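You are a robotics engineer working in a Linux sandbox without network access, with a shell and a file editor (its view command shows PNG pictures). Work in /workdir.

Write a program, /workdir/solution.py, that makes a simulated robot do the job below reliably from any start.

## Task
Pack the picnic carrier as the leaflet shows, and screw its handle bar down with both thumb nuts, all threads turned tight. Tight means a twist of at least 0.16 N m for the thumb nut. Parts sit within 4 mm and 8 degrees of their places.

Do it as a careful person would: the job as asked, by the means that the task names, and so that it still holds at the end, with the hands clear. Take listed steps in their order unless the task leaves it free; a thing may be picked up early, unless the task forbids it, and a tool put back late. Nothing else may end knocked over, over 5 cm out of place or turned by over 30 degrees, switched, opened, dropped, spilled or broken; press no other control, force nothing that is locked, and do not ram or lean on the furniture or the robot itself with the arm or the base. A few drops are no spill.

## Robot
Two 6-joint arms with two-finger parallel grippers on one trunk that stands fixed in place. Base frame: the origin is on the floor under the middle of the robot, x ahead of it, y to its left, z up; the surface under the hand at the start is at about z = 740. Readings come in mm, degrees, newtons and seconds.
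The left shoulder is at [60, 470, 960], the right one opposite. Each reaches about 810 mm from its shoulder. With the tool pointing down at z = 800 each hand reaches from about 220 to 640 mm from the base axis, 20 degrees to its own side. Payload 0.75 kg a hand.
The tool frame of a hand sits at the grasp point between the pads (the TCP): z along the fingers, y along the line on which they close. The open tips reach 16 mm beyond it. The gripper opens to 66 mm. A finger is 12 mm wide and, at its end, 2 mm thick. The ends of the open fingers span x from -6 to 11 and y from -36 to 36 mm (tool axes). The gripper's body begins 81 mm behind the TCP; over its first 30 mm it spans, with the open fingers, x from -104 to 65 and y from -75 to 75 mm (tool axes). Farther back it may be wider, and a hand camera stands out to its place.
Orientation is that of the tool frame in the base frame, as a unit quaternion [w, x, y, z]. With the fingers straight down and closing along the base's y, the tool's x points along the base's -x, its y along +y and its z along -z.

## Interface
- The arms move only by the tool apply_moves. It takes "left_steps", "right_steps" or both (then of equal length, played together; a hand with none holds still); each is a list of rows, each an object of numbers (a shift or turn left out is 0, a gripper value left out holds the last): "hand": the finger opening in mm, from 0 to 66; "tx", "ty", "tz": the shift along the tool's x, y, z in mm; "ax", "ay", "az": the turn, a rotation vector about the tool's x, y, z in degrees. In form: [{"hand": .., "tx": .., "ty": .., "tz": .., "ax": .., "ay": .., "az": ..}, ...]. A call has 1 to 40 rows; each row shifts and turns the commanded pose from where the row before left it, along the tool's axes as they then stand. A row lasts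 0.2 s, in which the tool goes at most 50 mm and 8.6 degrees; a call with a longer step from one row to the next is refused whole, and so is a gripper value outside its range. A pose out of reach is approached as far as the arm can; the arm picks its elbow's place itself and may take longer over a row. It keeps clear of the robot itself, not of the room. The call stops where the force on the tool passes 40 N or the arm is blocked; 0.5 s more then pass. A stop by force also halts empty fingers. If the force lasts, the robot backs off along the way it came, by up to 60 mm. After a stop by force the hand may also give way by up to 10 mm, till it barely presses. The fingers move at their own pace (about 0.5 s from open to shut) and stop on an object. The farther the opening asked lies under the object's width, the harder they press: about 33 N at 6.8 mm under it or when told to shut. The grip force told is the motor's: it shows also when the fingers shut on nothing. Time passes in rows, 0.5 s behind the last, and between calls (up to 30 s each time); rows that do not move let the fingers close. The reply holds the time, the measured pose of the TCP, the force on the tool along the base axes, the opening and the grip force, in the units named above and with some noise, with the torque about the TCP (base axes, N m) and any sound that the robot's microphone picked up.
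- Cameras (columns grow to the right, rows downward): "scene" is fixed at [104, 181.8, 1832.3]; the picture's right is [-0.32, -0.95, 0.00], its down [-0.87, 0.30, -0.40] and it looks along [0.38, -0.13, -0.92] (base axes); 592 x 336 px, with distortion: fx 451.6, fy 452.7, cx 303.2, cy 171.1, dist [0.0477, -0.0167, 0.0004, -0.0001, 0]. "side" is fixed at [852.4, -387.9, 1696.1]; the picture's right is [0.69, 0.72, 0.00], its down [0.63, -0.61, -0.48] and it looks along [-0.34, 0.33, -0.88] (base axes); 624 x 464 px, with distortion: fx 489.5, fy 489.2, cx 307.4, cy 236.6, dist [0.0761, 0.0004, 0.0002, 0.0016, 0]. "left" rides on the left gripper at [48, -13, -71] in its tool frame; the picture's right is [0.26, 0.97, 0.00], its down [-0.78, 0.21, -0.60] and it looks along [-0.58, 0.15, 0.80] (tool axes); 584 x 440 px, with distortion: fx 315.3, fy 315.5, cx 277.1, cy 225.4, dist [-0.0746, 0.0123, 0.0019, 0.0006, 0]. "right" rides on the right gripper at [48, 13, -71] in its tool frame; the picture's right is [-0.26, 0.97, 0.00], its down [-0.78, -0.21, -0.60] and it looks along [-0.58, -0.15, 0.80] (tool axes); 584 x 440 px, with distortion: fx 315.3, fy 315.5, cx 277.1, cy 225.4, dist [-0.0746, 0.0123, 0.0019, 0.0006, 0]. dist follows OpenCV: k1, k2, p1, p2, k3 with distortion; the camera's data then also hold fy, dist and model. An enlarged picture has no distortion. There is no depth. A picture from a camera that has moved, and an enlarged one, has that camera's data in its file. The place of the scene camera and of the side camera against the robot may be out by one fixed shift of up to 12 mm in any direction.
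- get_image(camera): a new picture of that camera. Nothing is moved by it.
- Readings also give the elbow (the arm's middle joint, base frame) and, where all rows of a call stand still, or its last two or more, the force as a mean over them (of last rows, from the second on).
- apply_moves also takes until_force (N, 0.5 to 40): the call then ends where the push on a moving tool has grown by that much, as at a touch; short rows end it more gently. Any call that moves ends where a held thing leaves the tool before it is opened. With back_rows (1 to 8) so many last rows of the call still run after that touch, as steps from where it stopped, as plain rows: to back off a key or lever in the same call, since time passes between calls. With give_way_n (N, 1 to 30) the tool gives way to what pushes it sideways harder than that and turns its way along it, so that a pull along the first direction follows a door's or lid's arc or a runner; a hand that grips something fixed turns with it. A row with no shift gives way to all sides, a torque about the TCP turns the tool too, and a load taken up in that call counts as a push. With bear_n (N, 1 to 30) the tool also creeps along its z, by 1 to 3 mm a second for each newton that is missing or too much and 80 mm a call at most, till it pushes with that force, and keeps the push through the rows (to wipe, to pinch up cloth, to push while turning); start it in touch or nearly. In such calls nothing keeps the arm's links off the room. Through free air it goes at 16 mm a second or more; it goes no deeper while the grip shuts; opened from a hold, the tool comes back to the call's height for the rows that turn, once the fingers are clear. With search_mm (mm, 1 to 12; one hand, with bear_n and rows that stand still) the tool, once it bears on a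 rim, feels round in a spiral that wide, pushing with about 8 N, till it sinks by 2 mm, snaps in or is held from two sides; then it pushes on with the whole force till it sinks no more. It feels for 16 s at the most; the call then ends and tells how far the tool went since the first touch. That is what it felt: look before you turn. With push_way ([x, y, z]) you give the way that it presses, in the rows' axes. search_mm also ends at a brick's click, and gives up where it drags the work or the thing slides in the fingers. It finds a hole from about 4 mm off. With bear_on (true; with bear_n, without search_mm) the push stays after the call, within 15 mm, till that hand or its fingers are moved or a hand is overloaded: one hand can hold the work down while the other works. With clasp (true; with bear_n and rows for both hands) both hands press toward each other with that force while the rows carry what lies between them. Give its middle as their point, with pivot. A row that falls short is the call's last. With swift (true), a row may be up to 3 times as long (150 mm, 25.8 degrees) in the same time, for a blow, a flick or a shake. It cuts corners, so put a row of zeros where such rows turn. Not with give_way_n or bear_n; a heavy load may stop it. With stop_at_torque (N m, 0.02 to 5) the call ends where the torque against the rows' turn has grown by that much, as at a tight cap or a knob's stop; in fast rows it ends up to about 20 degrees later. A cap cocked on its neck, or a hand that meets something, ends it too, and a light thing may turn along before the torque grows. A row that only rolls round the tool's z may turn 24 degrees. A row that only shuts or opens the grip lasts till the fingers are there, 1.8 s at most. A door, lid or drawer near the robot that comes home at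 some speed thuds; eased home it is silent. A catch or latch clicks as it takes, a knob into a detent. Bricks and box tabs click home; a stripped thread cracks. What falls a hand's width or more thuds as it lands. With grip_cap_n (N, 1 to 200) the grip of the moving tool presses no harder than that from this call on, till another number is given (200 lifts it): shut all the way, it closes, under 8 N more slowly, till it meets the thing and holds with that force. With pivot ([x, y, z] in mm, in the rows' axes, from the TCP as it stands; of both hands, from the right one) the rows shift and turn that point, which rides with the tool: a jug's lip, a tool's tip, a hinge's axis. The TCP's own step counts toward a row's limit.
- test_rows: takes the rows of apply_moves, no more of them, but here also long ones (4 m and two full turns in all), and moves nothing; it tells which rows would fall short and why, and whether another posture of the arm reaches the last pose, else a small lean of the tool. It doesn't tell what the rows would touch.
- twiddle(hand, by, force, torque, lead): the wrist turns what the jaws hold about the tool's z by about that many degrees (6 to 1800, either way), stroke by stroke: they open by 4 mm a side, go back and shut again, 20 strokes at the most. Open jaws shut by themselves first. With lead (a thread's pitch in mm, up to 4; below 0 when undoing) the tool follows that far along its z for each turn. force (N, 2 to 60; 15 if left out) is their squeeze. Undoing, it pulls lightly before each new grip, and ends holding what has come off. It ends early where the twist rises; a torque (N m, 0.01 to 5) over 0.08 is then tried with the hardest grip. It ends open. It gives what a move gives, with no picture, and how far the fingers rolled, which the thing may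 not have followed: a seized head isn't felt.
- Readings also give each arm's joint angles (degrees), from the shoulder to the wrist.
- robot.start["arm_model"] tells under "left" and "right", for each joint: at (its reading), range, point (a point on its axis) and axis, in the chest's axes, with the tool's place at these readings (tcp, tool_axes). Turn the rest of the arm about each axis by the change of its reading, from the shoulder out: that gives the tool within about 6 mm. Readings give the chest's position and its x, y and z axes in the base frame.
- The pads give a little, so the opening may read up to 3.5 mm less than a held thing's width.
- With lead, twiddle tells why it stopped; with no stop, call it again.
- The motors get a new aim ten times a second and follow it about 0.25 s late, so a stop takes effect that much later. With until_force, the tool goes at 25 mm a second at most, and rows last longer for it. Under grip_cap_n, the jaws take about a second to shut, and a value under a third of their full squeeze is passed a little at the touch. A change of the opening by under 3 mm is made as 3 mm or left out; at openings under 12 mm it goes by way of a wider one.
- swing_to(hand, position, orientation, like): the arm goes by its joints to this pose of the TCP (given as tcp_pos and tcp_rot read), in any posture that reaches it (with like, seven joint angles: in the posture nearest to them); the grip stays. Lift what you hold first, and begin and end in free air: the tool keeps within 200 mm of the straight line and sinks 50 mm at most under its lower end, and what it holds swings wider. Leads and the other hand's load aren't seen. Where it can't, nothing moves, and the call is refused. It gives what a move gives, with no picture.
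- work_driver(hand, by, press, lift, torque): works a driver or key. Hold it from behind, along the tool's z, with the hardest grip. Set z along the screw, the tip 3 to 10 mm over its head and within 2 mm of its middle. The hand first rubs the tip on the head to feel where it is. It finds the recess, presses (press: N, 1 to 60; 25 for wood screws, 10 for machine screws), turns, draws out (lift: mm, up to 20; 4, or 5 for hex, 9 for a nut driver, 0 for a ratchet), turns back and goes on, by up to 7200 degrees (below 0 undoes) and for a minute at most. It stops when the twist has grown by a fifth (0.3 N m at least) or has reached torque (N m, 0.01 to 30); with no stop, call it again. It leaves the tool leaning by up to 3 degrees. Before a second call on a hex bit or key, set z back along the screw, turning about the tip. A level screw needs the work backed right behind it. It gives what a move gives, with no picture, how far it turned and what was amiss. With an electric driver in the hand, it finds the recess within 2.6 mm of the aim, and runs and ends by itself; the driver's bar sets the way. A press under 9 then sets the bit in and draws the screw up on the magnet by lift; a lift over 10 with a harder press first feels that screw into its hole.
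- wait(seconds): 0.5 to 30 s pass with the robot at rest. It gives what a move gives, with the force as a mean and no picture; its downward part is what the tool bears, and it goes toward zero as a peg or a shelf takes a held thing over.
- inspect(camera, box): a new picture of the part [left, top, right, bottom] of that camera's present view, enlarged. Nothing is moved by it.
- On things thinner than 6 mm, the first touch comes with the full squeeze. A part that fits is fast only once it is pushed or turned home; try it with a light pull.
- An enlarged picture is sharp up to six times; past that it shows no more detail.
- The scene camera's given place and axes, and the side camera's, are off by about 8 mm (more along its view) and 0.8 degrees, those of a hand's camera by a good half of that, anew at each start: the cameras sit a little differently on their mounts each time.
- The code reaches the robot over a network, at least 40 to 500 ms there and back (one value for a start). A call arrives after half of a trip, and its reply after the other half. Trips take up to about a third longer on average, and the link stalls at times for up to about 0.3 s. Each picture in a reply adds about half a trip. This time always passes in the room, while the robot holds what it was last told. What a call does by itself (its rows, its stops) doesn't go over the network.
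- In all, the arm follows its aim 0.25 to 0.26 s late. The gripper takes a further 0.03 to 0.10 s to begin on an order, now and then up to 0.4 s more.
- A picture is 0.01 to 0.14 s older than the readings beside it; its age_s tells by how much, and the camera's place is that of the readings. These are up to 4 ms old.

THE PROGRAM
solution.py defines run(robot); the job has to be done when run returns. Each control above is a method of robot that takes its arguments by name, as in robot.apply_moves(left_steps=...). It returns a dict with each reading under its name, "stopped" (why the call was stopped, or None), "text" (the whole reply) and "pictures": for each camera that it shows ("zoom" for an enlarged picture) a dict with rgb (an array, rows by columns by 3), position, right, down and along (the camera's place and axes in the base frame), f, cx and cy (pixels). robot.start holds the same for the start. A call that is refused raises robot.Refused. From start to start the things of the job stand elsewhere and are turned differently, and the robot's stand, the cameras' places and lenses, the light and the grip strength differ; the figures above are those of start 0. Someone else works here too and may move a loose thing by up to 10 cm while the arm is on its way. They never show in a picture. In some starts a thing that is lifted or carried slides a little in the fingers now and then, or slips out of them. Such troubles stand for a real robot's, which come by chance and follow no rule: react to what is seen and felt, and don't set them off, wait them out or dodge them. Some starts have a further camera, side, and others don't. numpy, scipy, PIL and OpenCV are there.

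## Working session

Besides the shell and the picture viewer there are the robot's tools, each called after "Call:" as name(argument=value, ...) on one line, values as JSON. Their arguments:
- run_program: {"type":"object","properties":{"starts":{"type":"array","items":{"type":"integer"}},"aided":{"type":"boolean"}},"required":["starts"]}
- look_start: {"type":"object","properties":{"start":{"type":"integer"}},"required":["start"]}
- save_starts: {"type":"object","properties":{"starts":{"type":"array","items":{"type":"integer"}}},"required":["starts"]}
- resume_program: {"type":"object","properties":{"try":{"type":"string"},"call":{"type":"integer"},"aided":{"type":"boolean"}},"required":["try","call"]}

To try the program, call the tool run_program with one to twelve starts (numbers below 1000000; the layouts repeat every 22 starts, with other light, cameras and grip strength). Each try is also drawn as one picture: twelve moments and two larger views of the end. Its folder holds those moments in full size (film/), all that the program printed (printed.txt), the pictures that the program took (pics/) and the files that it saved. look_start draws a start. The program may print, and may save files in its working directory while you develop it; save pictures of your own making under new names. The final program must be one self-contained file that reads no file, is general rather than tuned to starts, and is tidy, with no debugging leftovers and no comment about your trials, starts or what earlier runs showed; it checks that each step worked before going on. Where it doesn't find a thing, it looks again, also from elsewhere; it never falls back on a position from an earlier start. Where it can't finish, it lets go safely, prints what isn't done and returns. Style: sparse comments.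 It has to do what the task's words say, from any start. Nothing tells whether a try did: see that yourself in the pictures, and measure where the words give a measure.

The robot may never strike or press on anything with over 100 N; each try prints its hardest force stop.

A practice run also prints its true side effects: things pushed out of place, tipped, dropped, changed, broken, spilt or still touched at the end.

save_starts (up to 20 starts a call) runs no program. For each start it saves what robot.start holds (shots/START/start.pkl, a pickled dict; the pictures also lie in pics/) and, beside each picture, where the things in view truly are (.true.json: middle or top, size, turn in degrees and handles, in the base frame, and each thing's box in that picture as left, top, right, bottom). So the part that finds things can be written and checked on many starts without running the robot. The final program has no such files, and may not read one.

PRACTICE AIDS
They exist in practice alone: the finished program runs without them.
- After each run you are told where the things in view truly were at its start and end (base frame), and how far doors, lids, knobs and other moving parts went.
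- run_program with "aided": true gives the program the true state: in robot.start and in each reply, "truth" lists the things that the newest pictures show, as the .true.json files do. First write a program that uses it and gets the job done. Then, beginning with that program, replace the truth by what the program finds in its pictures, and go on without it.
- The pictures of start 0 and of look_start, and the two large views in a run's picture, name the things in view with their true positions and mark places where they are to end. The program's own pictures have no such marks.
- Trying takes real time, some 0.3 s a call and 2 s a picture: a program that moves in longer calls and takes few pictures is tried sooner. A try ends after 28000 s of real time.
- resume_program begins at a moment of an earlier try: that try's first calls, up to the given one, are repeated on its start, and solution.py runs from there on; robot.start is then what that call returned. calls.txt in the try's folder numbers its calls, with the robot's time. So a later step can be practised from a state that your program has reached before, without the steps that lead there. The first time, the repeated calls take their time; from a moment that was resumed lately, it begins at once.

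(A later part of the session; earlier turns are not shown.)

```bash
cd /workdir && cat src/a_geom.py src/b_parts.py src/f_plan.py
```

```text
"""Pack the picnic carrier and screw its handle bar down."""
import collections
import copy
import functools
import itertools

import cv2
import numpy as np
from scipy.linalg import block_diag
from scipy.ndimage import gaussian_filter1d, maximum_filter
from scipy.spatial import ConvexHull, cKDTree
from scipy.spatial.transform import Rotation

X, Y, Z = np.eye(3)
norm = np.linalg.norm


def turn(v):
    return Rotation.from_rotvec(np.radians(v)).as_matrix()


def turn_of(R):
    return np.degrees(Rotation.from_matrix(R).as_rotvec())


def pose(p=(0, 0, 0), R=None):
    T = np.eye(4)
    T[:3, 3] = p
    if R is not None:
        T[:3, :3] = R
    return T


def level(p, yaw=0.0):
    return pose(p, turn(Z * yaw))


def inv(T):
    return pose(-T[:3, :3].T @ T[:3, 3], T[:3, :3].T)


def put(T, P):
    return np.asarray(P, float) @ T[:3, :3].T + T[:3, 3]


def shifted(T, d):
    return pose(T[:3, 3] + d, T[:3, :3])


def nudged(T, x):
    """T shifted by x[:3] and turned about its own origin by x[3:], in the parent's axes."""
    return pose(T[:3, 3] + x[:3], turn(x[3:]) @ T[:3, :3])


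def offset(A, B):
    """The nudge that takes B to A."""
    return np.concatenate([A[..., :3, 3] - B[:3, 3], turn_of(A[..., :3, :3] @ B[:3, :3].T)], -1)


def yaw_of(T):
    return np.degrees(np.arctan2(T[1, 0] - T[0, 1], T[0, 0] + T[1, 1]))


def tilt_of(T):
    return np.degrees(np.arccos(np.clip(T[2, 2], -1, 1)))


def wrap(a, period=360.0):
    return (a + period / 2) % period - period / 2


def unit(v):
    return v / (norm(v, axis=-1, keepdims=True) + 1e-12)


class Block:
    """A convex solid."""

    def __init__(self, corners):
        self.corners = np.array(corners, float)
        hull = ConvexHull(self.corners)
        eq = hull.equations
        self.planes = eq[np.unique(eq.round(4), axis=0, return_index=True)[1]]
        self.sides = []
        for f, others in enumerate(hull.neighbors):
            for g in others:
                if g > f and eq[f, :3] @ eq[g, :3] < 0.9999:
                    i, j = sorted(set(hull.simplices[f]) & set(hull.simplices[g]))
                    self.sides.append((i, j, eq[f, :3], eq[g, :3]))
        self.sides.sort(key=lambda side: side[:2])

    def edges(self, eye, step):
        for i, j, m, n in self.sides:
            a, b = self.corners[i], self.corners[j]
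            facing = (m @ (eye - a) > 0, n @ (eye - a) > 0)
            if any(facing):
                count = max(1, int(norm(b - a) / step))
                s = (np.arange(count)[:, None] + 0.5) / count
                yield a + s * (b - a), np.tile(unit(b - a), (count, 1)), not all(facing)

    def span(self, P, D, margin):
        """Where the rays (P, D) enter and leave this solid grown by margin."""
        height = P @ self.planes[:, :3].T + self.planes[:, 3] - margin
        rate = D @ self.planes[:, :3].T
        t = -height / np.where(np.abs(rate) < 1e-9, 1e-9, rate)
        return np.where(rate <= -1e-9, t, 0).max(1).clip(0), np.where(rate > -1e-9, t, np.inf).min(1)

    def hit(self, P, D, margin):
        enter, leave = self.span(P, D, margin)
        return np.where(enter < leave, enter, np.inf)


def box(x0, x1, y0, y1, z0, z1):
    return Block(list(itertools.product((x0, x1), (y0, y1), (z0, z1))))


class Lathe:
    """A surface of revolution: a profile of (radius, height), run with the solid to its left."""

    def __init__(self, profile, at=None):
        self.profile = np.array(profile, float)
        self.at = np.eye(4) if at is None else at
        self.back = inv(self.at)
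        run = unit(np.diff(self.profile, axis=0))
        self.normals = np.c_[run[:, 1], -run[:, 0]]
        self.corners = put(self.at, [(r * np.cos(a), r * np.sin(a), z) for r, z in self.profile
                                     for a in np.arange(16) * np.pi / 8])

    def edges(self, eye, step):
        e, R = put(self.back, eye), self.at[:3, :3]
        reach, bearing = np.hypot(e[0], e[1]), np.arctan2(e[1], e[0])
        for k, (r, z) in enumerate(self.profile):
            pair = self.normals[[k - 1, k % len(self.normals)]]
            if r < 0.1 or k == len(self.normals):
                continue
            count = max(10, int(2 * np.pi * r / step))
            a = bearing + (np.arange(count) + 0.5) * 2 * np.pi / count
            facing = pair[:, :1] * (reach * np.cos(a - bearing) - r) + pair[:, 1:] * (e[2] - z) > 0
            P = np.c_[r * np.cos(a), r * np.sin(a), np.full(count, z)]
            T = np.c_[-np.sin(a), np.cos(a), np.zeros(count)]
            rim = facing[0] != facing[1]
            yield put(self.at, P[rim]), T[rim] @ R.T, True
            if pair[0] @ pair[1] < 0.85:
                yield put(self.at, P[facing.all(0)]), T[facing.all(0)] @ R.T, False
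        for (r0, z0), (r1, z1), (nr, nz) in zip(self.profile, self.profile[1:], self.normals):
            c = (nr * r0 - nz * (e[2] - z0)) / (nr * reach + 1e-12)
            if nr < 0.05 or abs(c) >= 1:
                continue
            count = max(1, int(np.hypot(r1 - r0, z1 - z0) / step))
            s = (np.arange(count)[:, None] + 0.5) / count
            for a in (bearing + np.arccos(c), bearing - np.arccos(c)):
                p = put(self.at, [r0 * np.cos(a), r0 * np.sin(a), z0])
                q = put(self.at, [r1 * np.cos(a), r1 * np.sin(a), z1])
                yield p + s * (q - p), np.tile(unit(q - p), (count, 1)), True

    def hit(self, P, D, margin):
        P, D = put(self.back, P), D @ self.at[:3, :3]
        nr, nz = self.normals.T
        (r0, z0), (r1, z1) = ((e + margin * self.normals).T for e in (self.profile[:-1], self.profile[1:]))
        z1 = np.where(np.abs(z1 - z0) < 1e-3, z0 - 1e-3 * nz, z1)
        slope = (r1 - r0) / (z1 - z0)
        u, v = r0 + slope * (P[:, 2:] - z0), slope * D[:, 2:]
        a = (D[:, :2] ** 2).sum(1, keepdims=True) - v * v
        b = (P[:, :2] * D[:, :2]).sum(1, keepdims=True) - u * v
        c = (P[:, :2] ** 2).sum(1, keepdims=True) - u * u
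        root = np.sqrt(np.maximum(b * b - a * c, 0))
        best = np.full(len(P), np.inf)
        for t in ((-b + root) / (a + 1e-12), (-b - root) / (a + 1e-12)):
            z = P[:, 2:] + t * D[:, 2:]
            good = (root > 0) & (t > 0) & ((z - z0) * (z - z1) <= 0)
            best = np.minimum(best, np.where(good, t, np.inf).min(1))
        return best


TABLE, NEAR_EDGE = 740.0, 262.0
DESK = np.array([[200.0, -640.0], [800.0, 700.0]])
ON_TABLE = np.array([15, 15, 0.6, 0.15, 0.15, 8])
SQUARE, POST, POST_TOP, STUD_TOP, BASE = -47.15, 119.3, 172.4, 192.0, 12.0


class Shape:
    """Solids that move as one. Glossy sides mirror what they stand on, so edges at the heights in `mute` are not used."""

    def __init__(self, solids, mute=(), period=0):
        self.solids, self.mute, self.period = solids, mute, period
        self.corners = np.vstack([solid.corners for solid in solids])

    def edges(self, eye, step):
        out = []
        for k, solid in enumerate(self.solids):
            for P, D, rim in solid.edges(eye, step):
                out.append(np.c_[P, D, np.full(len(P), rim), np.full(len(P), k)])
        out = np.vstack(out)
        for k, z in self.mute:
            out = out[~(np.isin(out[:, 7], k) & (np.abs(out[:, 2] - z) < 0.1))]
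        return out[:, :3], out[:, 3:6], out[:, 6] > 0

    def hit(self, P, D, margin):
        return np.min([solid.hit(P, D, margin) for solid in self.solids], 0)


class Group:
    """Several shapes, each at its pose."""

    def __init__(self, members):
        self.members = members

    def edges(self, eye, step):
        found = [(T, *shape.edges(put(inv(T), eye), step)) for shape, T in self.members]
        return (np.vstack([put(T, P) for T, P, _, _ in found]), np.vstack([D @ T[:3, :3].T for T, _, D, _ in found]),
                np.concatenate([rim for *_, rim in found]))

    def hit(self, P, D, margin):
        return np.min([shape.hit(put(inv(T), P), D @ T[:3, :3], margin) for shape, T in self.members], 0)


def walls(x, outer, inner, z0, z1):
    return [box(x - outer, x + outer, inner, outer, z0, z1), box(x - outer, x + outer, -outer, -inner, z0, z1),
            box(x - outer, x - inner, -inner, inner, z0, z1), box(x + inner, x + outer, -inner, inner, z0, z1)]


def ring(x, y, inner, outer, z0, z1):
    return Lathe([(inner, z0), (outer, z0), (outer, z1), (inner, z1), (inner, z0)], pose((x, y, 0)))


def frame_shape():
    solids = [box(-127, 127, -68, 68, 0, BASE)] + walls(SQUARE, 55.25, 50, BASE, 18.2)
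    solids += [ring(47, y, 22.9, 27.25, BASE, 29.3) for y in (33.06, -33.06)] + [ring(91, 0, 14.65, 18.4, BASE, 29.3)]
    for x in (POST, -POST):
        stud = [(0, POST_TOP), (2.9, POST_TOP), (2.9, STUD_TOP - 0.8), (2.1, STUD_TOP), (0, STUD_TOP)]
        solids += [box(x - 5.4, x + 5.4, -17.7, 17.7, BASE, POST_TOP), Lathe(stud, pose((x, 0, 0)))]
    return Shape(solids, [(0, 0), (range(1, 12), BASE), ((9, 11), POST_TOP)], 360)


def bar_shape():
    solids = [box(-131.15, 131.15, -17.8, 17.8, 0, 10.5), Lathe([(5.4, -40), (5.4, 40)], pose((0, 0, 43.3), turn(Y * 90)))]
    for side in (1, -1):
        solids += [ring(side * POST, 0, 3.6, 3.7, 10.5, 10.52),
                   Lathe([(0, 10.5), (7.8, 10.5), (7.8, 13.6), (5.4, 13.6), (5.4, 33)], pose((side * 50.15, 0, 0)))]
    return Shape(solids, [((3, 5), 10.5)], 180)


@functools.lru_cache(None)
def finger_shape(gap):
    rows = [(16, -1.7, 8.3, -0.1, 1.7), (-29, -17.6, 17.3, 4.4, 21.8), (-43, -23, 25, 5.5, 25), (-56, -29, 28, 6, 26),
            (-66, -24, 24, 6, 26)]
    return Shape([Block([(x, side * (gap / 2 + y), z) for z, x0, x1, y0, y1 in part for x in (x0, x1) for y in (y0, y1)])
                  for part in (rows[:2], rows[1:]) for side in (1, -1)])


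class Tips(Shape):
    """The outline of the fingers' ends."""

    def __init__(self, gap):
        super().__init__(finger_shape(gap).solids[:2])

    def edges(self, eye, step):
        P, D, rim = super().edges(eye, step)
        keep = rim & (P[:, 2] > -12)
        return P[keep], D[keep], rim[keep]


SHAPES = {
    'frame': frame_shape(),
    'tier': Shape(walls(0, 54.93, 50.17, 4.6, 46) + [box(-50.17, 50.17, -50.17, 50.17, 4.6, 8.2)], period=90),
    'divider': Shape([box(-48.86, 48.86, -1.94, 1.94, 0, 31), box(-1.94, 1.94, -48.86, 48.86, 0, 31)], [((0, 1), 0)], 90),
    'lid': Shape([box(-54.9, 54.9, -54.9, 54.9, 4, 10), Lathe([(0, 10), (10.7, 10), (12.07, 26.7), (10.6, 29), (0, 29)])],
                 [(1, 10)], 90),
    'shaker': Shape([Lathe([(0, 0), (14.06, 0), (14.06, 69.7), (12.6, 71.5), (0, 71.5)]),
                     Lathe([(0, 71.5), (3.7, 71.5), (4.9, 80), (0, 80)])]),
    'flask': Shape([Lathe([(0, 0), (20.5, 0), (22, 2), (22, 74.6), (19.07, 85.5), (12.4, 94.3), (12.4, 106), (0, 106)]),
                    Lathe([(0, 106), (12.75, 106), (12.75, 112.6), (10.6, 116), (0, 116)])]),
    'cup': Shape([Lathe([(0, 0), (21.54, 0), (19.05, 19.8), (16, 25), (12, 26), (12, 29), (0, 29)])]),
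    'bar': bar_shape(),
    'nut': Shape([Lathe([(0, 0), (9.5, 0), (9.5, 4.9), (13.5, 4.9), (13.5, 14.9), (12.5, 16), (0, 16)])]),
    'leaflet': Shape([Block([(y + d, x, z) for x in (-210, 210) for y, z in ((-96.5, 0), (56.5, 265)) for d in (0, 1)])],
                     period=360),
}


def circle(r, z, count, x=0.0, y=0.0):
    return [(x + r * np.cos(a), y + r * np.sin(a), z) for a in np.arange(count) * 2 * np.pi / count]


def square(half, z, x=0.0):
    return [(x + a, b, z) for t in (-0.55 * half, 0.55 * half) for a, b in ((half, t), (-half, t), (t, half), (t, -half))]


# Log brightness, red over green and blue over green, against the table's wood, and how much each varies; also in glare.
WOOD = np.array([5.0, 0.16, -0.3])
COLOURS = {
    'red': [((-0.75, 0.78, 0.03), (0.4, 0.32, 0.17)), ((-0.3, 0.3, 0.2), (0.3, 0.15, 0.12))],
    'black': [((-1.25, -0.04, 0.16), (0.45, 0.13, 0.16)), ((-0.5, -0.12, 0.27), (0.35, 0.08, 0.09))],
    'green': [((-0.35, -0.42, -0.26), (0.5, 0.15, 0.3))], 'pink': [((-0.05, 0.27, 0.33), (0.45, 0.17, 0.11))],
    'white': [((0.35, -0.13, 0.22), (0.35, 0.08, 0.1))], 'gold': [((-0.85, 0.15, -0.9), (0.4, 0.1, 0.33))],
    'grey': [((-0.43, 0, 0.02), (0.22, 0.07, 0.1))], 'cork': [((-0.05, 0.05, -0.11), (0.2, 0.05, 0.07))],
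    'straw': [((-0.2, 0.03, -0.13), (0.28, 0.06, 0.09))], 'paper': [((0.15, -0.08, 0.17), (0.35, 0.08, 0.1))],
}

MARKS = {
    'frame': {'red': square(52.6, 18.2, SQUARE) + circle(25, 29.3, 4, 47, 33) + circle(25, 29.3, 4, 47, -33),
              'black': circle(30, BASE, 4, SQUARE) + [(x, y, BASE) for x in (-115, -50, 15, 105) for y in (-62, 62)]},
    'divider': {'red': circle(15, 31, 4) + circle(30, 31, 4) + circle(44, 31, 4)},
    'lid': {'black': circle(24, 10, 6) + square(49, 10), 'red': circle(5, 29, 3)},
    'shaker': {'red': circle(1.5, 80, 3), 'straw': circle(10, 45, 4) + circle(10, 71.5, 4)},
    'flask': {'grey': circle(16, 30, 4) + circle(18, 70, 4), 'cork': circle(6, 116, 3)},
    'cup': {'red': circle(7, 29, 3) + circle(17.6, 22.6, 6)},
    'bar': {'black': [(x, y, 10.5) for x in (-110, -75, 75, 110) for y in (-10, 10)], 'gold': [(x, 0, 47) for x in (-30, 0, 30)]},
    'nut': {'gold': circle(8, 16, 5)},
    'leaflet': {'paper': [(-97 + 153 * s, x, 265 * s) for s in (0.03, 0.3, 0.6, 0.85) for x in (-203, -105, 105, 203)]},
    **{colour + ' tier': {colour: square(52.5, 46) + square(35, 8.2)} for colour in ('green', 'white', 'pink')},
}

# The leaflet's steps: the parts and their seats in the frame's axes.
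STEPS = [('green tier', [(SQUARE, 0, 14.7)]), ('divider', [(SQUARE, 0, 23.0)]), ('white tier', [(SQUARE, 0, 57.0)]),
         ('pink tier', [(SQUARE, 0, 99.1)]), ('lid', [(SQUARE, 0, 141.2)]), ('shaker', [(91, 0, 14.0)]),
         ('flask', [(47, 33.06, 14.0), (47, -33.06, 14.0)]), ('cup', [(47, 33.06, 110.0), (47, -33.06, 110.0)]),
         ('bar', [(0, 0, POST_TOP)]), ('nut', [(POST, 0, POST_TOP + 10.5), (-POST, 0, POST_TOP + 10.5)])]

# How far above its seat a part enters and is let go, and its wiggle on the way in, in mm and degrees.
Fitting = collections.namedtuple('Fitting', 'depth early sway twist')
FITS = {'tier': Fitting(4.2, 0, 0.8, 0.8), 'divider': Fitting(38, 0, 0.5, 0), 'lid': Fitting(4, 0, 0.8, 0.8),
        'shaker': Fitting(15.3, 7, 1.0, 0), 'flask': Fitting(15.3, 0, 0.8, 0), 'cup': Fitting(19, 0, 0, 0),
        'bar': Fitting(19.6, 0, 0, 1.3), 'nut': Fitting(9.1, 4, 0, 0)}
RELEASE, REGRIP = 9, 5


HAND = [box(-31, 25, -75, 75, -104, -65), box(25, 67, -25, 25, -92, -66), box(-105, -25, -27, 27, -140, -84),
        box(-30, 30, -30, 30, -230, -104)]
FOREARM = box(-35, 35, -35, 35, 0, 330)
TRUNK = np.mgrid[130:191:20, -640:641:8, 842:843].reshape(3, -1).T


def bodies_of(arm):
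    F, T = (arm.base @ link for link in arm.links(arm.q + arm.zero))
    return [(finger_shape(arm.gap), T, 1.0), (Shape(HAND), T, 2.0), (Shape([FOREARM]), F, 5.0)]


class Thing:
    """T is its pose on the table, held its pose in the hand, seat its pose in the carrier."""

    def __init__(self, name, T=None):
        self.name, self.kind, self.T = name, name.split()[-1], T
< truncated lines 344-346 >
...y(P, float) for colour, P in MARKS[name].items()}
        self.radius, self.height = norm(self.shape.corners[:, :2], axis=1).max(), self.shape.corners[:, 2].max()
        rim = self.shape.corners[ConvexHull(self.shape.corners[:, :2]).vertices] * [1, 1, 0]
        self.footprint = np.vstack([np.linspace(a, b, int(norm(b - a) / 20) + 1, False) for a, b in zip(rim, np.roll(rim, 1, 0))])

    def holds(self, p, margin=8.0):
        return (self.hull.planes @ np.r_[put(inv(self.T), p), 1]).max() < margin

    @property
    def crown(self):
        """Points all over what shows from above."""
        if self.crown_of is None or np.abs(self.crown_of - self.T).max() > 0.01:
            corners, back = put(self.T, self.shape.corners), inv(self.T)
            low, high = corners.min(0), corners.max(0)
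            step = 6 if (high - low).max() < 300 else 15
            sky = np.mgrid[low[0]:high[0]:step, low[1]:high[1]:step, high[2] + 1:high[2] + 2].reshape(3, -1).T
            drop = self.shape.hit(put(back, sky), np.tile(-back[:3, 2], (len(sky), 1)), 0)
            edges = put(self.T, self.shape.edges(put(back, self.T[:3, 3] + 1e4 * Z), step / 2)[0])
            points = np.vstack([edges, sky[drop < 1e4] - drop[drop < 1e4, None] * Z])
            points = points[np.argsort(-points[:, 2])]
            self.crown_points = points[np.unique(np.round(points[:, :2] / 3), axis=0, return_index=True)[1]]
            self.crown_of = self.T.copy()
        return self.crown_points


def rise_over(blocks, T, points, margin):
    """How far the blocks at T have to rise to pass over the points."""
    rise, back = 0.0, inv(T)
    for block in blocks:
        corners = put(T, block.corners)
        low, high = corners.min(0) - margin, corners.max(0) + margin
        near = points[(points > low).all(1) & (points[:, 0] < high[0]) & (points[:, 1] < high[1])]
        if len(near):
            enter, leave = block.span(put(back, near), -back[None, :3, 2], margin)
            rise = max(rise, leave[enter < leave].max(initial=0))
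    return rise


def rise_of_hand(T, gap, points, margin):
    return max(rise_over(finger_shape(round(gap)).solids, T, points, margin), rise_over(HAND, T, points, margin + 3))


def rise_of(arm, q, gap, points, margin, load=None):
    F, T = (arm.base @ link for link in arm.links(q + arm.zero))
    rise = max(rise_of_hand(T, gap, points, margin), rise_over([FOREARM], F, points, margin + 10))
    return rise if load is None else max(rise, rise_over([load.hull], T @ load.held, points, margin))


def tightness(T, gap, points):
    """The cost of the hand coming straight down to T among the points."""
    if min(put(T, block.corners)[:, 2].min() for block in HAND) < TABLE + 8:
        return np.inf
    for margin, cost in ((1.5, np.inf), (3, 7), (4.5, 3), (7, 1.2), (10, 0.4)):
        if rise_of_hand(T, gap, points, margin):
            return cost
    return 0.0


def strain(arm, T):
    """How awkward the postures for the tool poses T are."""
    q = arm.joints(T)
    over = np.stack([(45 - q[..., 2]) / 12, np.abs(q[..., 3]) / 45, (np.abs(q[..., 5]) - 110) / 35, (q[..., 4] - 110) / 10,
                     (30 - q[..., 4]) / 10, (q[..., 2] - 140) / 10])
    return np.where(arm.reaches(q), np.square(np.maximum(over, 0)).sum(0), np.inf)


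class Grip:
    """A way to hold a thing: G is the tool's pose in the thing's axes; the fingers close along the bearing."""

    def __init__(self, point, bearing, tilt, width, room=20, cost=0.0, pad=(3, 0, 10), cant=0.0):
        R = spin(2, bearing - 90.0) @ spin(0, cant) @ spin(1, 180.0 + tilt)
        self.G, self.pad, self.tilt, self.width = pose(point - R @ pad, R), np.array(pad, float), np.hypot(tilt, cant), width
        self.opening, self.cost = min(width + room, 66), cost + (self.tilt / 20) ** 2


@functools.lru_cache(None)
def grips_on(kind):
    """Rows of grips that differ only by the thing's symmetry."""
    tilts = (0, 10, -10, 20, -20, 30, -30, 42, -42, 54, -54)

    def around(step, point, width, tilts=tilts, start=0, span=360, **options):
        return [[Grip(spin(2, float(a)) @ point, a + start, tilt, width, **options) for a in range(0, span, step)] for tilt in tilts]

    if kind == 'frame':
        rows = [[Grip((5.5, 0, 18 + abs(tilt) / 16), a, tilt, 5.3)] for a in (0, 180) for tilt in tilts]
        rows += [[Grip((x, 0, 152), a, tilt, 10.8, cost=6)] for x in (POST, -POST) for a in (0, 180) for tilt in tilts]
    elif kind == 'tier':
        rows = around(90, (52.55, 0, 30), 4.8) + around(90, (52.55, 0, 30), 4.8, start=180)
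    elif kind == 'divider':
        rows = around(90, (0, 22, 22), 3.9, room=16) + around(90, (0, 22, 22), 3.9, start=180, room=16)
    elif kind == 'lid':
        rows = [row for start in (0, 30, 60) for row in around(90, (0, 0, 20), 23, start=start)]
    elif kind == 'bar':
        rows = around(180, (0, 0, 41), 10.8, start=90)
        rows += [row for cant in (15, -15, 30, -30) for row in around(180, (0, 0, 42.5), 10.8, tilts[:5], 90, cost=3, cant=cant)]
    elif kind == 'shaker':
        rows = around(15, (0, 0, 64), 28) + around(15, (0, 0, 76.5), 8.6, (-14,), room=12, cost=1, pad=(3, 0, 13))
    elif kind == 'nut':
        rows = around(15, (0, 0, 9.5), 27, (0,), pad=(0.5, 0, 10)) + around(15, (0, 0, 10.5), 27, tilts[1:])
    else:
        rows = around(15, (0, 0, 103), 25) if kind == 'flask' else around(15, (0, 0, 14), 41)
    return np.array(rows)


def of_grips(kind, name):
    return np.array([[getattr(grip, name) for grip in row] for row in grips_on(kind)])


def strains(arms, kind, poses):
    """The costs of all grips on a thing at the poses, by pose, arm, row and grip."""
    G = of_grips(kind, 'G')
    return np.vstack([np.stack([strain(arm, some[:, None, None] @ G) for arm in arms], 1)
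                      for some in np.array_split(poses, len(poses) // 200 + 1)])


def fitting_costs(arms, kind):
    """Things are fitted best with the hand upright, a nut only so, and a tier with the camera outside its wall."""
    tilt, aside = of_grips(kind, 'tilt'), np.linalg.inv(of_grips(kind, 'G'))[..., 1, 3]
    blind = np.array([(kind == 'tier') & (aside * arm.eye[1, 3] > 0) for arm in arms])
    return np.where(tilt > (0 if kind == 'nut' else 30), np.inf, (tilt / 14) ** 2) + 15 * blind


class Reach:
    """The costs of the grips on a thing at some poses. Obstacles are looked at only when a grip is about to be chosen."""

    def __init__(self, arms, kind, poses, points, fitting=False):
        self.arms, self.kind, self.points, self.fitting = arms, kind, points, fitting
        self.poses = np.reshape(poses, (-1, 4, 4))
        self.costs = strains(arms, kind, self.poses) + (fitting_costs(arms, kind) if fitting else 0)
        self.cost, self.grips = self.costs.min(3), {}

    def resolve(self, n, a, row):
        """Find the best grip of a row. True if that was done before."""
        if (n, a, row) in self.grips:
            return True
        arm, costs, best = self.arms[a], self.costs[n, a, row], (np.inf, None)
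        for k in np.argsort(costs):
            grip = grips_on(self.kind)[row, k]
            if costs[k] >= best[0]:
                break
            T = self.poses[n] @ grip.G
            cost = costs[k] + tightness(T, grip.width + RELEASE if self.fitting else grip.opening, self.points)
            if cost < best[0] and not rise_over([FOREARM], arm.base @ arm.links(arm.joints(T))[0], self.points, 15):
                best = cost, grip
        self.cost[n, a, row], self.grips[n, a, row] = best
        return False

    def taking_costs(self):
        """By arm and row, at the first pose."""
        for a, row in np.ndindex(self.cost.shape[1:]):
            self.resolve(0, a, row)
        return self.cost[0] + of_grips(self.kind, 'cost')[:, 0]


Transfer = collections.namedtuple('Transfer', 'cost stops arm take leave T')


def relay(source, target, between=None, stop_cost=0.0, stops=(0,)):
    """The first of the cheapest transfers from source to target that put the thing down so often at the poses between."""
    taking = of_grips(source.kind, 'cost')[:, 0]
    while True:
        onward, from_stop = [target.cost.min(0)], []
        for _ in range(max(stops)):
            from_stop.append(between.cost + taking + onward[-1] + stop_cost[:, None, None])
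            onward.append((between.cost + from_stop[-1].min((1, 2), keepdims=True)).min(0))
        totals = np.array([source.cost[0] + taking + onward[count] for count in stops])
        k, a, row = np.unravel_index(totals.argmin(), totals.shape)
        if totals.min() == np.inf:
            return Transfer(np.inf, *[None] * 5)
        chain = [(source, 0, a, row)]
        for costs in from_stop[:stops[k]][::-1]:
            n = (between.cost[:, a, row] + costs.min((1, 2))).argmin()
            chain.append((between, n, a, row))
            a, row = np.unravel_index(costs[n].argmin(), costs[n].shape)
            chain.append((between, n, a, row))
        chain.append((target, target.cost[:, a, row].argmin(), a, row))
        if all([reach.resolve(*at) for reach, *at in chain]):
            (_, *start), (reach, *end) = chain[:2]
            return Transfer(totals.min(), stops[k], source.arms[start[1]], source.grips[tuple(start)], reach.grips[tuple(end)],
                            reach.poses[end[0]])


def free_spots(thing, points, keep_off):
    """Poses on the table where the thing could stand, and the cost of putting it down there."""
    spots = np.array([level(p, yaw) for p in grid((NEAR_EDGE + 15, -480), (640, 520), 30)
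                      for yaw in range(0, thing.shape.period or 1, 30)])
    rims = spots[:, None, :2, 3] + thing.footprint[:, :2] @ np.swapaxes(spots[:, :2, :2], 1, 2)
    room, away = (cKDTree(P[:, :2]).query(rims)[0].min(1) for P in (points, keep_off))
    good = (room > 18) & (away > elbow_room(thing) + 12) & (rims[..., 0].min(1) > NEAR_EDGE)
    return spots[good], REGRIP + 3 * np.maximum(1 - room[good] / 60, 0)


def elbow_room(thing):
    """How far from the carrier a loose thing has to stand."""
    return 50 if thing.height > 60 else 15


def slide_path(A, B, count):
    yaw = wrap(yaw_of(B) - yaw_of(A))
    return np.array([level(A[:3, 3] + s * (B - A)[:3, 3], yaw_of(A) + s * yaw) for s in np.linspace(0, 1, count)])


def in_the_way(paths, thing):
    """Whether the frame, moved along the paths, would touch the thing or end too near it."""
    P = (put(thing.T, thing.footprint)[:, :2] - paths[..., None, :2, 3]) @ paths[..., :2, :2]
    gaps = norm(np.maximum(np.abs(P) - [127, 68], 0), axis=-1).min(-1)
    return (gaps.min(-1) < np.clip(gaps[..., 0] - 1, 1, 12)) | (gaps[..., -1] < elbow_room(thing))


@functools.lru_cache(None)
def carrier_before(name):
    """Points over the carrier, in the frame's axes, as it is when this part's turn comes."""
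    done = itertools.takewhile(lambda step: step[0] != name, STEPS)
    return np.vstack([Thing('frame', pose()).crown] + [Thing(part, pose(seat)).crown for part, seats in done for seat in seats])


def choose_station(arms, frame, things):
    """Where the frame stands best for the whole job, counting the work of getting it there."""
    places = [level(p, yaw) for p in grid((335, -120), (490, 170), 20) for yaw in range(0, 360, 15)]
    places = np.array([frame.T] + [T for T in places if put(T, frame.footprint)[:, 0].min() > NEAR_EDGE])
    paths = np.array([slide_path(frame.T, T, 13) for T in places])
    moves = offset(places, frame.T)
    total = norm(moves[:, :2], axis=1) / 80 + np.abs(moves[:, 5]) / 50 + 4 * (np.arange(len(places)) > 0)
    for name, seats in STEPS:
        parts, costs = [thing for thing in things if thing.name == name], {}
        kind, carrier = parts[0].kind, carrier_before(name) + Z * TABLE
        takes = [Reach(arms, kind, part.T, np.vstack([TRUNK] + [t.crown for t in things if t is not part])).taking_costs()
                 for part in parts]
        regrips = REGRIP * (1 + (1 - np.eye(2)) * (1.6 if kind == 'nut' else 0.6))
        for seat in seats:
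            T, extra = pose(seat + Z * FITS[kind].early), fitting_costs(arms, kind)
            for row, k in np.argwhere(extra[0] < np.inf):
                grip = grips_on(kind)[row, k]
                extra[:, row, k] += tightness(shifted(T, Z * TABLE) @ grip.G, grip.width + RELEASE, carrier)
            leave = (strains(arms, kind, places @ T) + extra).min(3)
            for part, take in zip(parts, takes):
                twice = (take.min(1).clip(0, 30)[:, None] + regrips + leave.min(2)[:, None]).min((1, 2))
                costs[part, seat] = np.where(in_the_way(paths, part), twice + 1, np.minimum((take + leave).min((1, 2)), twice))
        total += np.min([sum(costs[pair] for pair in zip(order, seats)) for order in itertools.permutations(parts)], 0)
    choose_station.total = total #D
    if total.min() == np.inf:
        raise Trouble('there is no place where the hands could reach all of the carrier')
    return places[total.argmin()]


def within_reach(arm, T):
    """Joint positions for the tool poses, leaning the hand outwards where it would fall short."""
    q, axis = arm.joints(T), unit(np.cross(T[:, :3, 3] - arm.shoulder, Z))
    for lean in np.arange(1, 50, 1.0):
        short = (q[:, 2] < arm.LOW[2]) | (q[:, 4] > arm.HIGH[4])
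        if not short.any():
            break
        leaning = T[short]
        leaning[:, :3, :3] = turn(lean * axis[short]) @ leaning[:, :3, :3]
        q[short] = arm.joints(leaning)
    return q


def route(arm, goal, points, gap, margin=18.0):
    """Joint positions that lead up, over all the points and down to the joint position goal."""
    start, ends = arm.q, [arm.T, arm.tool(goal)]
    count = int(np.abs(goal - start).max() / 4 + norm((ends[1] - ends[0])[:2, 3]) / 20) + 2
    across = arm.tool(np.linspace(start, goal, count))
    across[:, 2, 3] = np.linspace(ends[0][2, 3], ends[1][2, 3], count)
    slope = 25 * np.abs(np.subtract.outer(np.arange(count), np.arange(count))).clip(1) - 25
    for _ in range(4):
        rises = np.array([rise_of(arm, q, gap, points, margin, arm.load) for q in within_reach(arm, across)])
        if rises.max() < 2:
            break
        across[:, 2, 3] = (across[:, 2, 3] + rises - slope).max(1)
    legs = [np.linspace(a, b, int(abs(a[2, 3] - b[2, 3]) / 10) + 2) for a, b in ((ends[0], across[0]), (across[-1], ends[1]))]
    return within_reach(arm, np.concatenate([legs[0], across, legs[1]]))


def timed(arm, path, speed):
    """The path cut into rows, with gentle ends."""
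    T = arm.tool(path)
    length = np.maximum(norm(np.diff(T[:, :3, 3], axis=0), axis=1), (np.abs(np.diff(path, axis=0)) * [6, 6, 6, 6, 6, 4]).max(1))
    along = np.r_[0, np.cumsum(length + 1e-6)]
    pace = np.ones(max(int(np.ceil(along[-1] / (0.2 * speed))), 1))
    pace = np.convolve(pace, [1, 2, 1])
    stops = np.cumsum(pace) / pace.sum() * along[-1]
    return np.array([np.interp(stops, along, joint) for joint in path.T]).T
```

```bash
cd /workdir && cat src/g_cell.py
```

```text
def standing(T):
    return level((T[0, 3], T[1, 3], TABLE), yaw_of(T))


class Cell:
    """The arms, the things, and how they are found and moved about."""

    def __init__(self, robot):
        self.robot = robot
        self.arms = [Arm(robot, side) for side in ('left', 'right')]
        for arm in self.arms:
            arm.both = self.arms
        self.frame, self.leaflet = Thing('frame'), Thing('leaflet')
        self.parts = [Thing(name) for name, seats in STEPS for _ in seats]
        self.calibration = Calibration(self.arms)
        self.cameras = {name: View(picture) for name, picture in robot.start['pictures'].items() if name in ('scene', 'side')}

    def things(self, *but):
        return [thing for thing in [self.frame, self.leaflet] + self.parts if thing.T is not None and thing not in but]

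    def points(self, *but):
        return np.vstack([TRUNK] + [thing.crown for thing in self.things(*but) if not thing.lost])

    def packed(self):
        return [part for part in self.parts if part.seat is not None]

    def carrier(self):
        return Group([(self.frame.shape, np.eye(4))] + [(part.shape, part.seat) for part in self.packed()])

    def set_frame(self, T):
        self.frame.T = T
        for part in self.packed():
            part.T = T @ part.seat

    def travel(self, arm, T, gap=None, speed=200.0, margin=18.0):
        for other in self.arms:
            if other is not arm and not other.parked:
                self.park(other)
        self.go(arm, within_reach(arm, T[None])[0], gap, speed, margin)

    def go(self, arm, q, gap=None, speed=200.0, margin=18.0):
        path = route(arm, q, self.points(arm.load), max(gap or 0, arm.gap), margin)
        arm.follow(timed(arm, path, speed), gap)

    def park(self, arm):
        """Rest the hand by the robot, where it hides least from the scene camera."""
        side, desk = np.sign(arm.shoulder[1]), grid((250, -600), (700, 600), 25)
        rests = [pose((80, side * 225, 1130), spin(2, roll - side * 85.0) @ spin(1, 180.0)) for roll in (0, 50, -50, 100, -100)]
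        rest = max(rests, key=lambda T: self.cameras['scene'].unhidden(desk, [(Shape(HAND), T, 10.0)]).sum())
        self.go(arm, arm.joints(rest), None if arm.load else 66, 300.0, 30.0)
        arm.parked = True

    def park_both(self):
        for arm in self.arms:
            if not arm.parked:
                self.park(arm)

    def furnish(self, view, *but):
        """The view with the known things in it."""
        view = copy.copy(view)
        view.bodies = view.bodies + [(thing.shape, thing.T, 1.0) for thing in self.things(*but) if not thing.lost
                                     and view.inside(view.pixels(put(thing.T, thing.hull.corners)), -60).any()]
        return view

    def fixed_view(self, camera, box=None):
        view = photograph(self.robot, camera, box)
        view.T, view.bodies = self.cameras[camera].T, [body for arm in self.arms for body in bodies_of(arm)]
        return view

    def register(self, camera, views, doubt):
        """Correct a fixed camera's pose so that it sees the carrier where the hands do."""
        sights = [(self.furnish(view, self.frame, *self.packed()), self.carrier()) for view in views]
        start = locate(*sights[0], self.frame.T, 35, doubt, (-1.5, 0, 1.5)).T if doubt[0] > 10 else self.frame.T
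        fit = Fit(sights, start, doubt, self.frame.T, WIDE)
        trace('register', camera, fit.score, offset(fit.T, self.frame.T), show='reg', view=sights[0][0], items=[(sights[0][1], fit.T)]) #D
        if fit.score > 0.3:
            self.cameras[camera].T = self.frame.T @ inv(fit.T) @ self.cameras[camera].T
            for view in views:
                view.T = self.cameras[camera].T
        return fit.score > 0.3

    def overview(self, camera):
        """The table in nine enlarged pictures."""
        self.park_both()
        wide = self.fixed_view(camera)
        box = wide.box_round(np.vstack([grid(*DESK, 20), grid(*DESK, 20) + 120 * Z]))
        size = (box[2:] - box[:2]) * 0.36
        corners = [box[:2] + (box[2:] - box[:2] - size) * [i, j] for i in (0, 0.5, 1) for j in (0, 0.5, 1)]
        view = mosaic(wide, [self.fixed_view(camera, np.r_[corner, corner + size]) for corner in corners])
        if self.calibration.sights and not self.frame.lost:
            self.register(camera, [view], np.array([20, 20, 10, 0.6, 0.6, 0.7]))
        return view

    def outlooks(self, near):
        """Ever more views of the table: the fixed cameras', then the hands'."""
        for camera in sorted(self.cameras):
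            yield self.overview(camera)
        for target in sorted(grid((350, -450), (650, 500), 180), key=lambda p: norm(p - near)):
            arm = self.arms[int(target[1] < 0)]
            postures = vantages(arm, target)
            if len(postures):
                self.travel(arm, arm.tool(postures[strain(arm, arm.tool(postures)).argmin()]), 66)
                yield arm.look()

    def may_stand(self, thing, T):
        return not any(other.holds(T[:3, 3] + 8 * Z) for other in self.things(thing) if not other.lost)

    def search(self, wanted):
        """Find the lost ones of these things. A doubtful likeness counts only when no view shows a better one."""
        missing = sorted((thing for thing in wanted if thing.lost), key=lambda thing: (thing.kind == 'shaker', -thing.radius))
        near = next((thing.T[:3, 3] for thing in missing if thing.T is not None), np.array([450, 0, TABLE]))
        doubtful = []
        for view in self.outlooks(near) if missing else ():
            finder = Finder(view)
            for thing in (thing for thing in missing if thing.lost):
                merit, T = self.seek(finder, view, thing)
                if merit > 0.32:
                    thing.T, thing.lost = T, False
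                elif merit:
                    doubtful.append((merit, thing, T))
            trace('searched', show='search', view=view, items=[(t.shape, t.T) for t in self.things() if not t.lost]) #D
            if not any(thing.lost for thing in missing):
                break
        for _, thing, T in sorted(doubtful, key=lambda sighting: -sighting[0]):
            if thing.lost and self.may_stand(thing, T):
                thing.T, thing.lost = T, False
        self.set_frame(self.frame.T)
        for thing in (thing for thing in missing if thing.lost):
            mishap, thing.not_at = Again if thing.not_at else Trouble, []
            raise mishap(f'the {thing.name} is nowhere to be seen')

    def seek(self, finder, view, thing):
        """The merit and the pose of the thing's best likeness in the view."""
        finder.view = self.furnish(view, thing)
        area, yaws = (((640, -400), (950, 400)), range(-12, 13, 3)) if thing is self.leaflet else (DESK, None)
        fit = finder.find(thing, *area, np.array([15, 15, 6, 0.5, 0.5, 6]), yaws,
                          lambda T: self.may_stand(thing, T) and all(norm(T[:3, 3] - p) > 12 for p in thing.not_at))
        trace('search', thing.name, fit and fit.merit, fit and fit.T[:3, 3]) #D
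        if not fit:
            return 0, None
        eye = view.T[:3, 3]
        ray = fit.T[:3, 3] - eye
        return fit.merit, level(eye + ray * (TABLE - eye[2]) / ray[2], yaw_of(fit.T))

    def calibrate(self, count):
        """Look at the frame from several sides with each hand."""
        key, doubt = len(self.calibration.places), np.array([20, 20, 20, 5, 5, 5])
        for arm in self.arms:
            views = []
            for k, q in enumerate(telling_views(arm, self.frame.T, count)):
                self.travel(arm, arm.tool(q), (66, 30, 50)[k % 3], 300.0)
                views.append(arm.look())
            if key == 0:
                self.calibration.set_mount(arm, find_mount(arm, views))
            earlier = list(self.calibration.sights)
            for _ in range(2):
                self.calibration.sights = list(earlier)
                for view in views:
                    F = self.calibration.places.get(key, self.frame.T)
                    fit = Finder(self.furnish(arm.hang(view), self.frame)).find(
                        self.frame, F[:2, 3] - 90, F[:2, 3] + 90, doubt, yaw_of(F) + np.arange(-9, 10, 3))
                    trace('calib', arm.side, fit and fit.score, fit and offset(fit.T, F), quiet=True) #D
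                    if fit and fit.score > 0.4:
                        self.calibration.add(arm, view, fit, key)
                        self.calibration.solve()
            trace('calibrated', arm.side, len(self.calibration.sights) - len(earlier), arm.zero, offset(arm.eye, arm.told_eye)[:3], 'res', np.sqrt(np.mean([offset(arm.tool(q) @ arm.eye @ M, self.calibration.places[k]) ** 2 for b, q, M, w, k in self.calibration.sights if b is arm], 0))) #D
            if len(self.calibration.sights) - len(earlier) < count / 2:
                self.frame.lost = True
                raise Again(f'the {arm.side} hand does not see the frame')
        self.set_frame(self.calibration.places[key])

    def spot(self, view, thing):
        """Find a loose thing in a hand's view, at or near where it was."""
        finder, p = Finder(self.furnish(view, thing)), thing.T[:3, 3]
        raised = p[2] > TABLE + 3
        fit = locate(finder.view, thing.shape, thing.T, 10, np.array([4, 4, 4, 3, 3, 4]) if raised else ON_TABLE)
        fits = [finder.rate(thing, fit, True)]
        if fit.merit < 0.45:
            fits.append(finder.find(thing, p - 125, p + 125, ON_TABLE, None, lambda T: self.may_stand(thing, T)))
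        fit = max(filter(None, fits), key=lambda fit: fit.merit)
        trace('spot', thing.name, fit.merit, fit.score, offset(fit.T, thing.T), show='spot', view=finder.view, items=[(thing.shape, fit.T)]) #D
        if fit.merit < 0.17:
            thing.lost = True
            thing.not_at.append(p)
            raise Again(f'the {thing.name} is not where it was')
        period = thing.shape.period or 1e-6
        yaw = yaw_of(thing.T) + wrap(yaw_of(fit.T) - yaw_of(thing.T), period)
        thing.T = level((*fit.T[:2, 3], fit.T[2, 3] if fit.T[2, 3] > TABLE + 3 else TABLE), yaw)

    def see_carrier(self, arm, view):
        """Correct the carrier's pose by a hand's view."""
        sight = self.furnish(view, self.frame, *self.packed()), self.carrier()
        doubt = np.array([3, 3, 1.5, 0.3, 0.3, 1.2])
        fit = Fit([sight], self.frame.T, doubt, standing(self.frame.T), WIDE[2:])
        if fit.score < 0.45:
            fit = max(fit, locate(*sight, standing(self.frame.T), 20, doubt * [4, 4, 1, 1, 1, 3], (-4, -2, 0, 2, 4)),
                      key=lambda other: other.score + 0.08 * (other is fit))
        trace('  carrier', fit.score, fit.count, offset(fit.T, self.frame.T), show='carrier', view=sight[0], items=[(sight[1], fit.T)]) #D
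        if fit.score < 0.2 and fit.count > 40:
            self.frame.lost = True
            raise Again('the carrier is not where it was')
        self.set_frame(fit.T)

    def see_load(self, arm):
        """Measure how the load sits in the fingers, where it may have slid. Returns the view."""
        view, load = arm.look(), arm.load
        T, R, pad = view.tool @ load.held, view.tool[:3, :3], put(view.tool, load.grip.pad)
        L = block_diag(R, R)
        L[:3, 3:] = np.radians(np.cross(R.T, T[:3, 3] - pad)).T
        sight = self.furnish(view, load), load.shape
        fit = Fit([sight], T, L @ np.diag(np.square([0.8, 0.5, 0.7, 1, 1.2, 1])) @ L.T, None, WIDE)
        if fit.score < 0.62:
            swung = [pose(pad, turn(R[:, 1] * a)) @ pose(-pad) @ T for a in range(-24, 25, 4)]
            starts = sorted((s for S in swung for s in slide(*sight, S, 14, R.T[[0, 2]])), key=lambda s: -s[0])
            for _, start in starts[:3]:
                other = Fit([sight], start, L @ np.diag(np.square([4, 0.7, 4, 1.5, 4, 1.5])) @ L.T, None, WIDE[2:])
                if other.score > max(1.2 * fit.score, 0.36) and other.count > 0.6 * fit.count:
                    fit = other
        trace('  held', fit.score, fit.count, offset(inv(view.tool) @ fit.T @ load.grip.G @ pose(load.grip.pad), pose(load.grip.pad)), 'gap', arm.gap, show='held', view=sight[0], items=[(load.shape, fit.T)]) #D
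        load.T, load.held = fit.T, inv(view.tool) @ fit.T
        return view

    def take(self, arm, thing, grip):
        was = thing.T
        above = was @ grip.G @ pose((15, 0, -85))
        self.travel(arm, shifted(above, Z * rise_of_hand(above, 66, self.points(), 10)), 66)
        self.spot(arm.look(), thing)
        change = offset(thing.T, was)
        if norm(change[:2]) > 8 or abs(change[5]) > 5:
            raise Again(f'the {thing.name} stands elsewhere')
        tool = thing.T @ grip.G
        self.travel(arm, shifted(tool, 25 * Z), grip.opening, 120.0, 3.0)
        arm.settle(shifted(tool, 25 * Z), 1.5, grip.pad, 2)
        if thing.kind in ('shaker', 'frame'):
            arm.move(shifted(tool, 5 * Z), 40)
            arm.settle(shifted(tool, 5 * Z), 0.8, grip.pad)
        arm.move(tool, 30, learn=False)
        if arm.T[2, 3] > tool[2, 3] + 5:
            raise Again(f'the fingers met something at the {thing.name}')
        if thing is not self.frame:
            arm.settle(tool, 1.0, grip.pad, 5)
        miss = offset(inv(arm.T) @ tool, np.eye(4))
        arm.fingers(0, grip_cap_n=15 if thing.kind in ('cup', 'nut') else 200)
        arm.fingers(0)
        trace('took', thing.name, arm.side, 'tilt', grip.tilt, 'gap', arm.gap, miss, 'q', arm.q.round()) #D
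        if not -4 < arm.gap - grip.width < 2.5 or arm.gap < 1.5:
            raise Again(f'the {thing.name} is not in the fingers')
        arm.load, thing.grip, thing.not_at = thing, grip, []
        thing.held = nudged(np.eye(4), miss * [1, 0, 1, 0, 1, 0]) @ inv(grip.G)

    def let_go(self, arm):
        """Open the fingers a little, draw the hand out upwards and open it wide."""
        arm.load = None
        arm.fingers(min(arm.gap + RELEASE + 1, 66))
        start = arm.T
        rise = max(rise_of_hand(start, 66, self.points(), 8), 60)
        path = within_reach(arm, np.array([shifted(start, Z * up) for up in np.linspace(0, rise, 12)]))
        arm.follow(timed(arm, path, 80.0))
        arm.fingers(66)

    def put_down(self, arm, T, grip):
        """Stand the load on the table at T, coming with this grip."""
        load = arm.load
        T = level(T[:3, 3], yaw_of(T @ grip.G @ inv(load.grip.G)))
        self.travel(arm, shifted(T, 25 * Z) @ inv(load.held))
        self.see_load(arm)
        for up, speed in ((6, 40), (-3, 15)):
            arm.move(shifted(T, up * Z) @ inv(load.held), speed, learn=up > 0)
        trace('  down', offset(arm.T @ load.held, T)) #D
        arm.move(arm.T, 15, learn=False)
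        self.let_go(arm)
        load.T = standing(load.T)
        self.spot(arm.look(), load)

    def shift(self, thing, transfer):
        self.take(transfer.arm, thing, transfer.take)
        self.put_down(transfer.arm, transfer.T, transfer.leave)

    def unload(self, arm):
        """Stand the load on the nearest free spot that the grip allows."""
        load = arm.load
        points = self.points(load)
        spots, cost = free_spots(load, points, self.frame.crown)
        tools = spots[:, None] @ np.array([level((0, 0, 0), a) for a in range(0, 360, 30)]) @ inv(load.held)
        cost = (cost + norm(spots[:, :2, 3] - load.T[:2, 3], axis=1) / 100)[:, None] + strain(arm, tools)
        cost[:, [bool(a % load.shape.period) if load.shape.period else False for a in range(0, 360, 30)]] = np.inf
        for k in np.argsort(cost, None)[:300]:
            tool = tools[np.unravel_index(k, cost.shape)]
            if cost.flat[k] < np.inf and tightness(tool, load.grip.width + RELEASE, points) < 1:
                return self.put_down(arm, tool @ load.held, load.grip)
        raise Trouble(f'there is no room to put the {load.name} down')

    def recover(self):
        """Get the hands empty and clear, and find what is lost."""
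        for arm in self.arms:
            if arm.parked:
                continue
            if arm.load and arm.load is not self.frame:
                arm.move(shifted(arm.T, 25 * Z), 40, learn=False)
            elif arm.load or rise_of_hand(arm.T, 66, self.points(), 5):
                self.let_go(arm)
            arm.sync()
            if arm.load:
                self.unload(arm)
        self.search([self.frame])
        self.search([self.leaflet] + self.parts if self.calibration.sights else [])

    def persist(self, action, *arguments):
        """Do the action, starting it over after each mishap."""
        for attempt in range(8):
            try:
                if attempt:
                    self.recover()
                return action(*arguments)
            except Again as mishap:
                reason = str(mishap)
                trace('AGAIN', reason) #D
        raise Trouble(reason)
```

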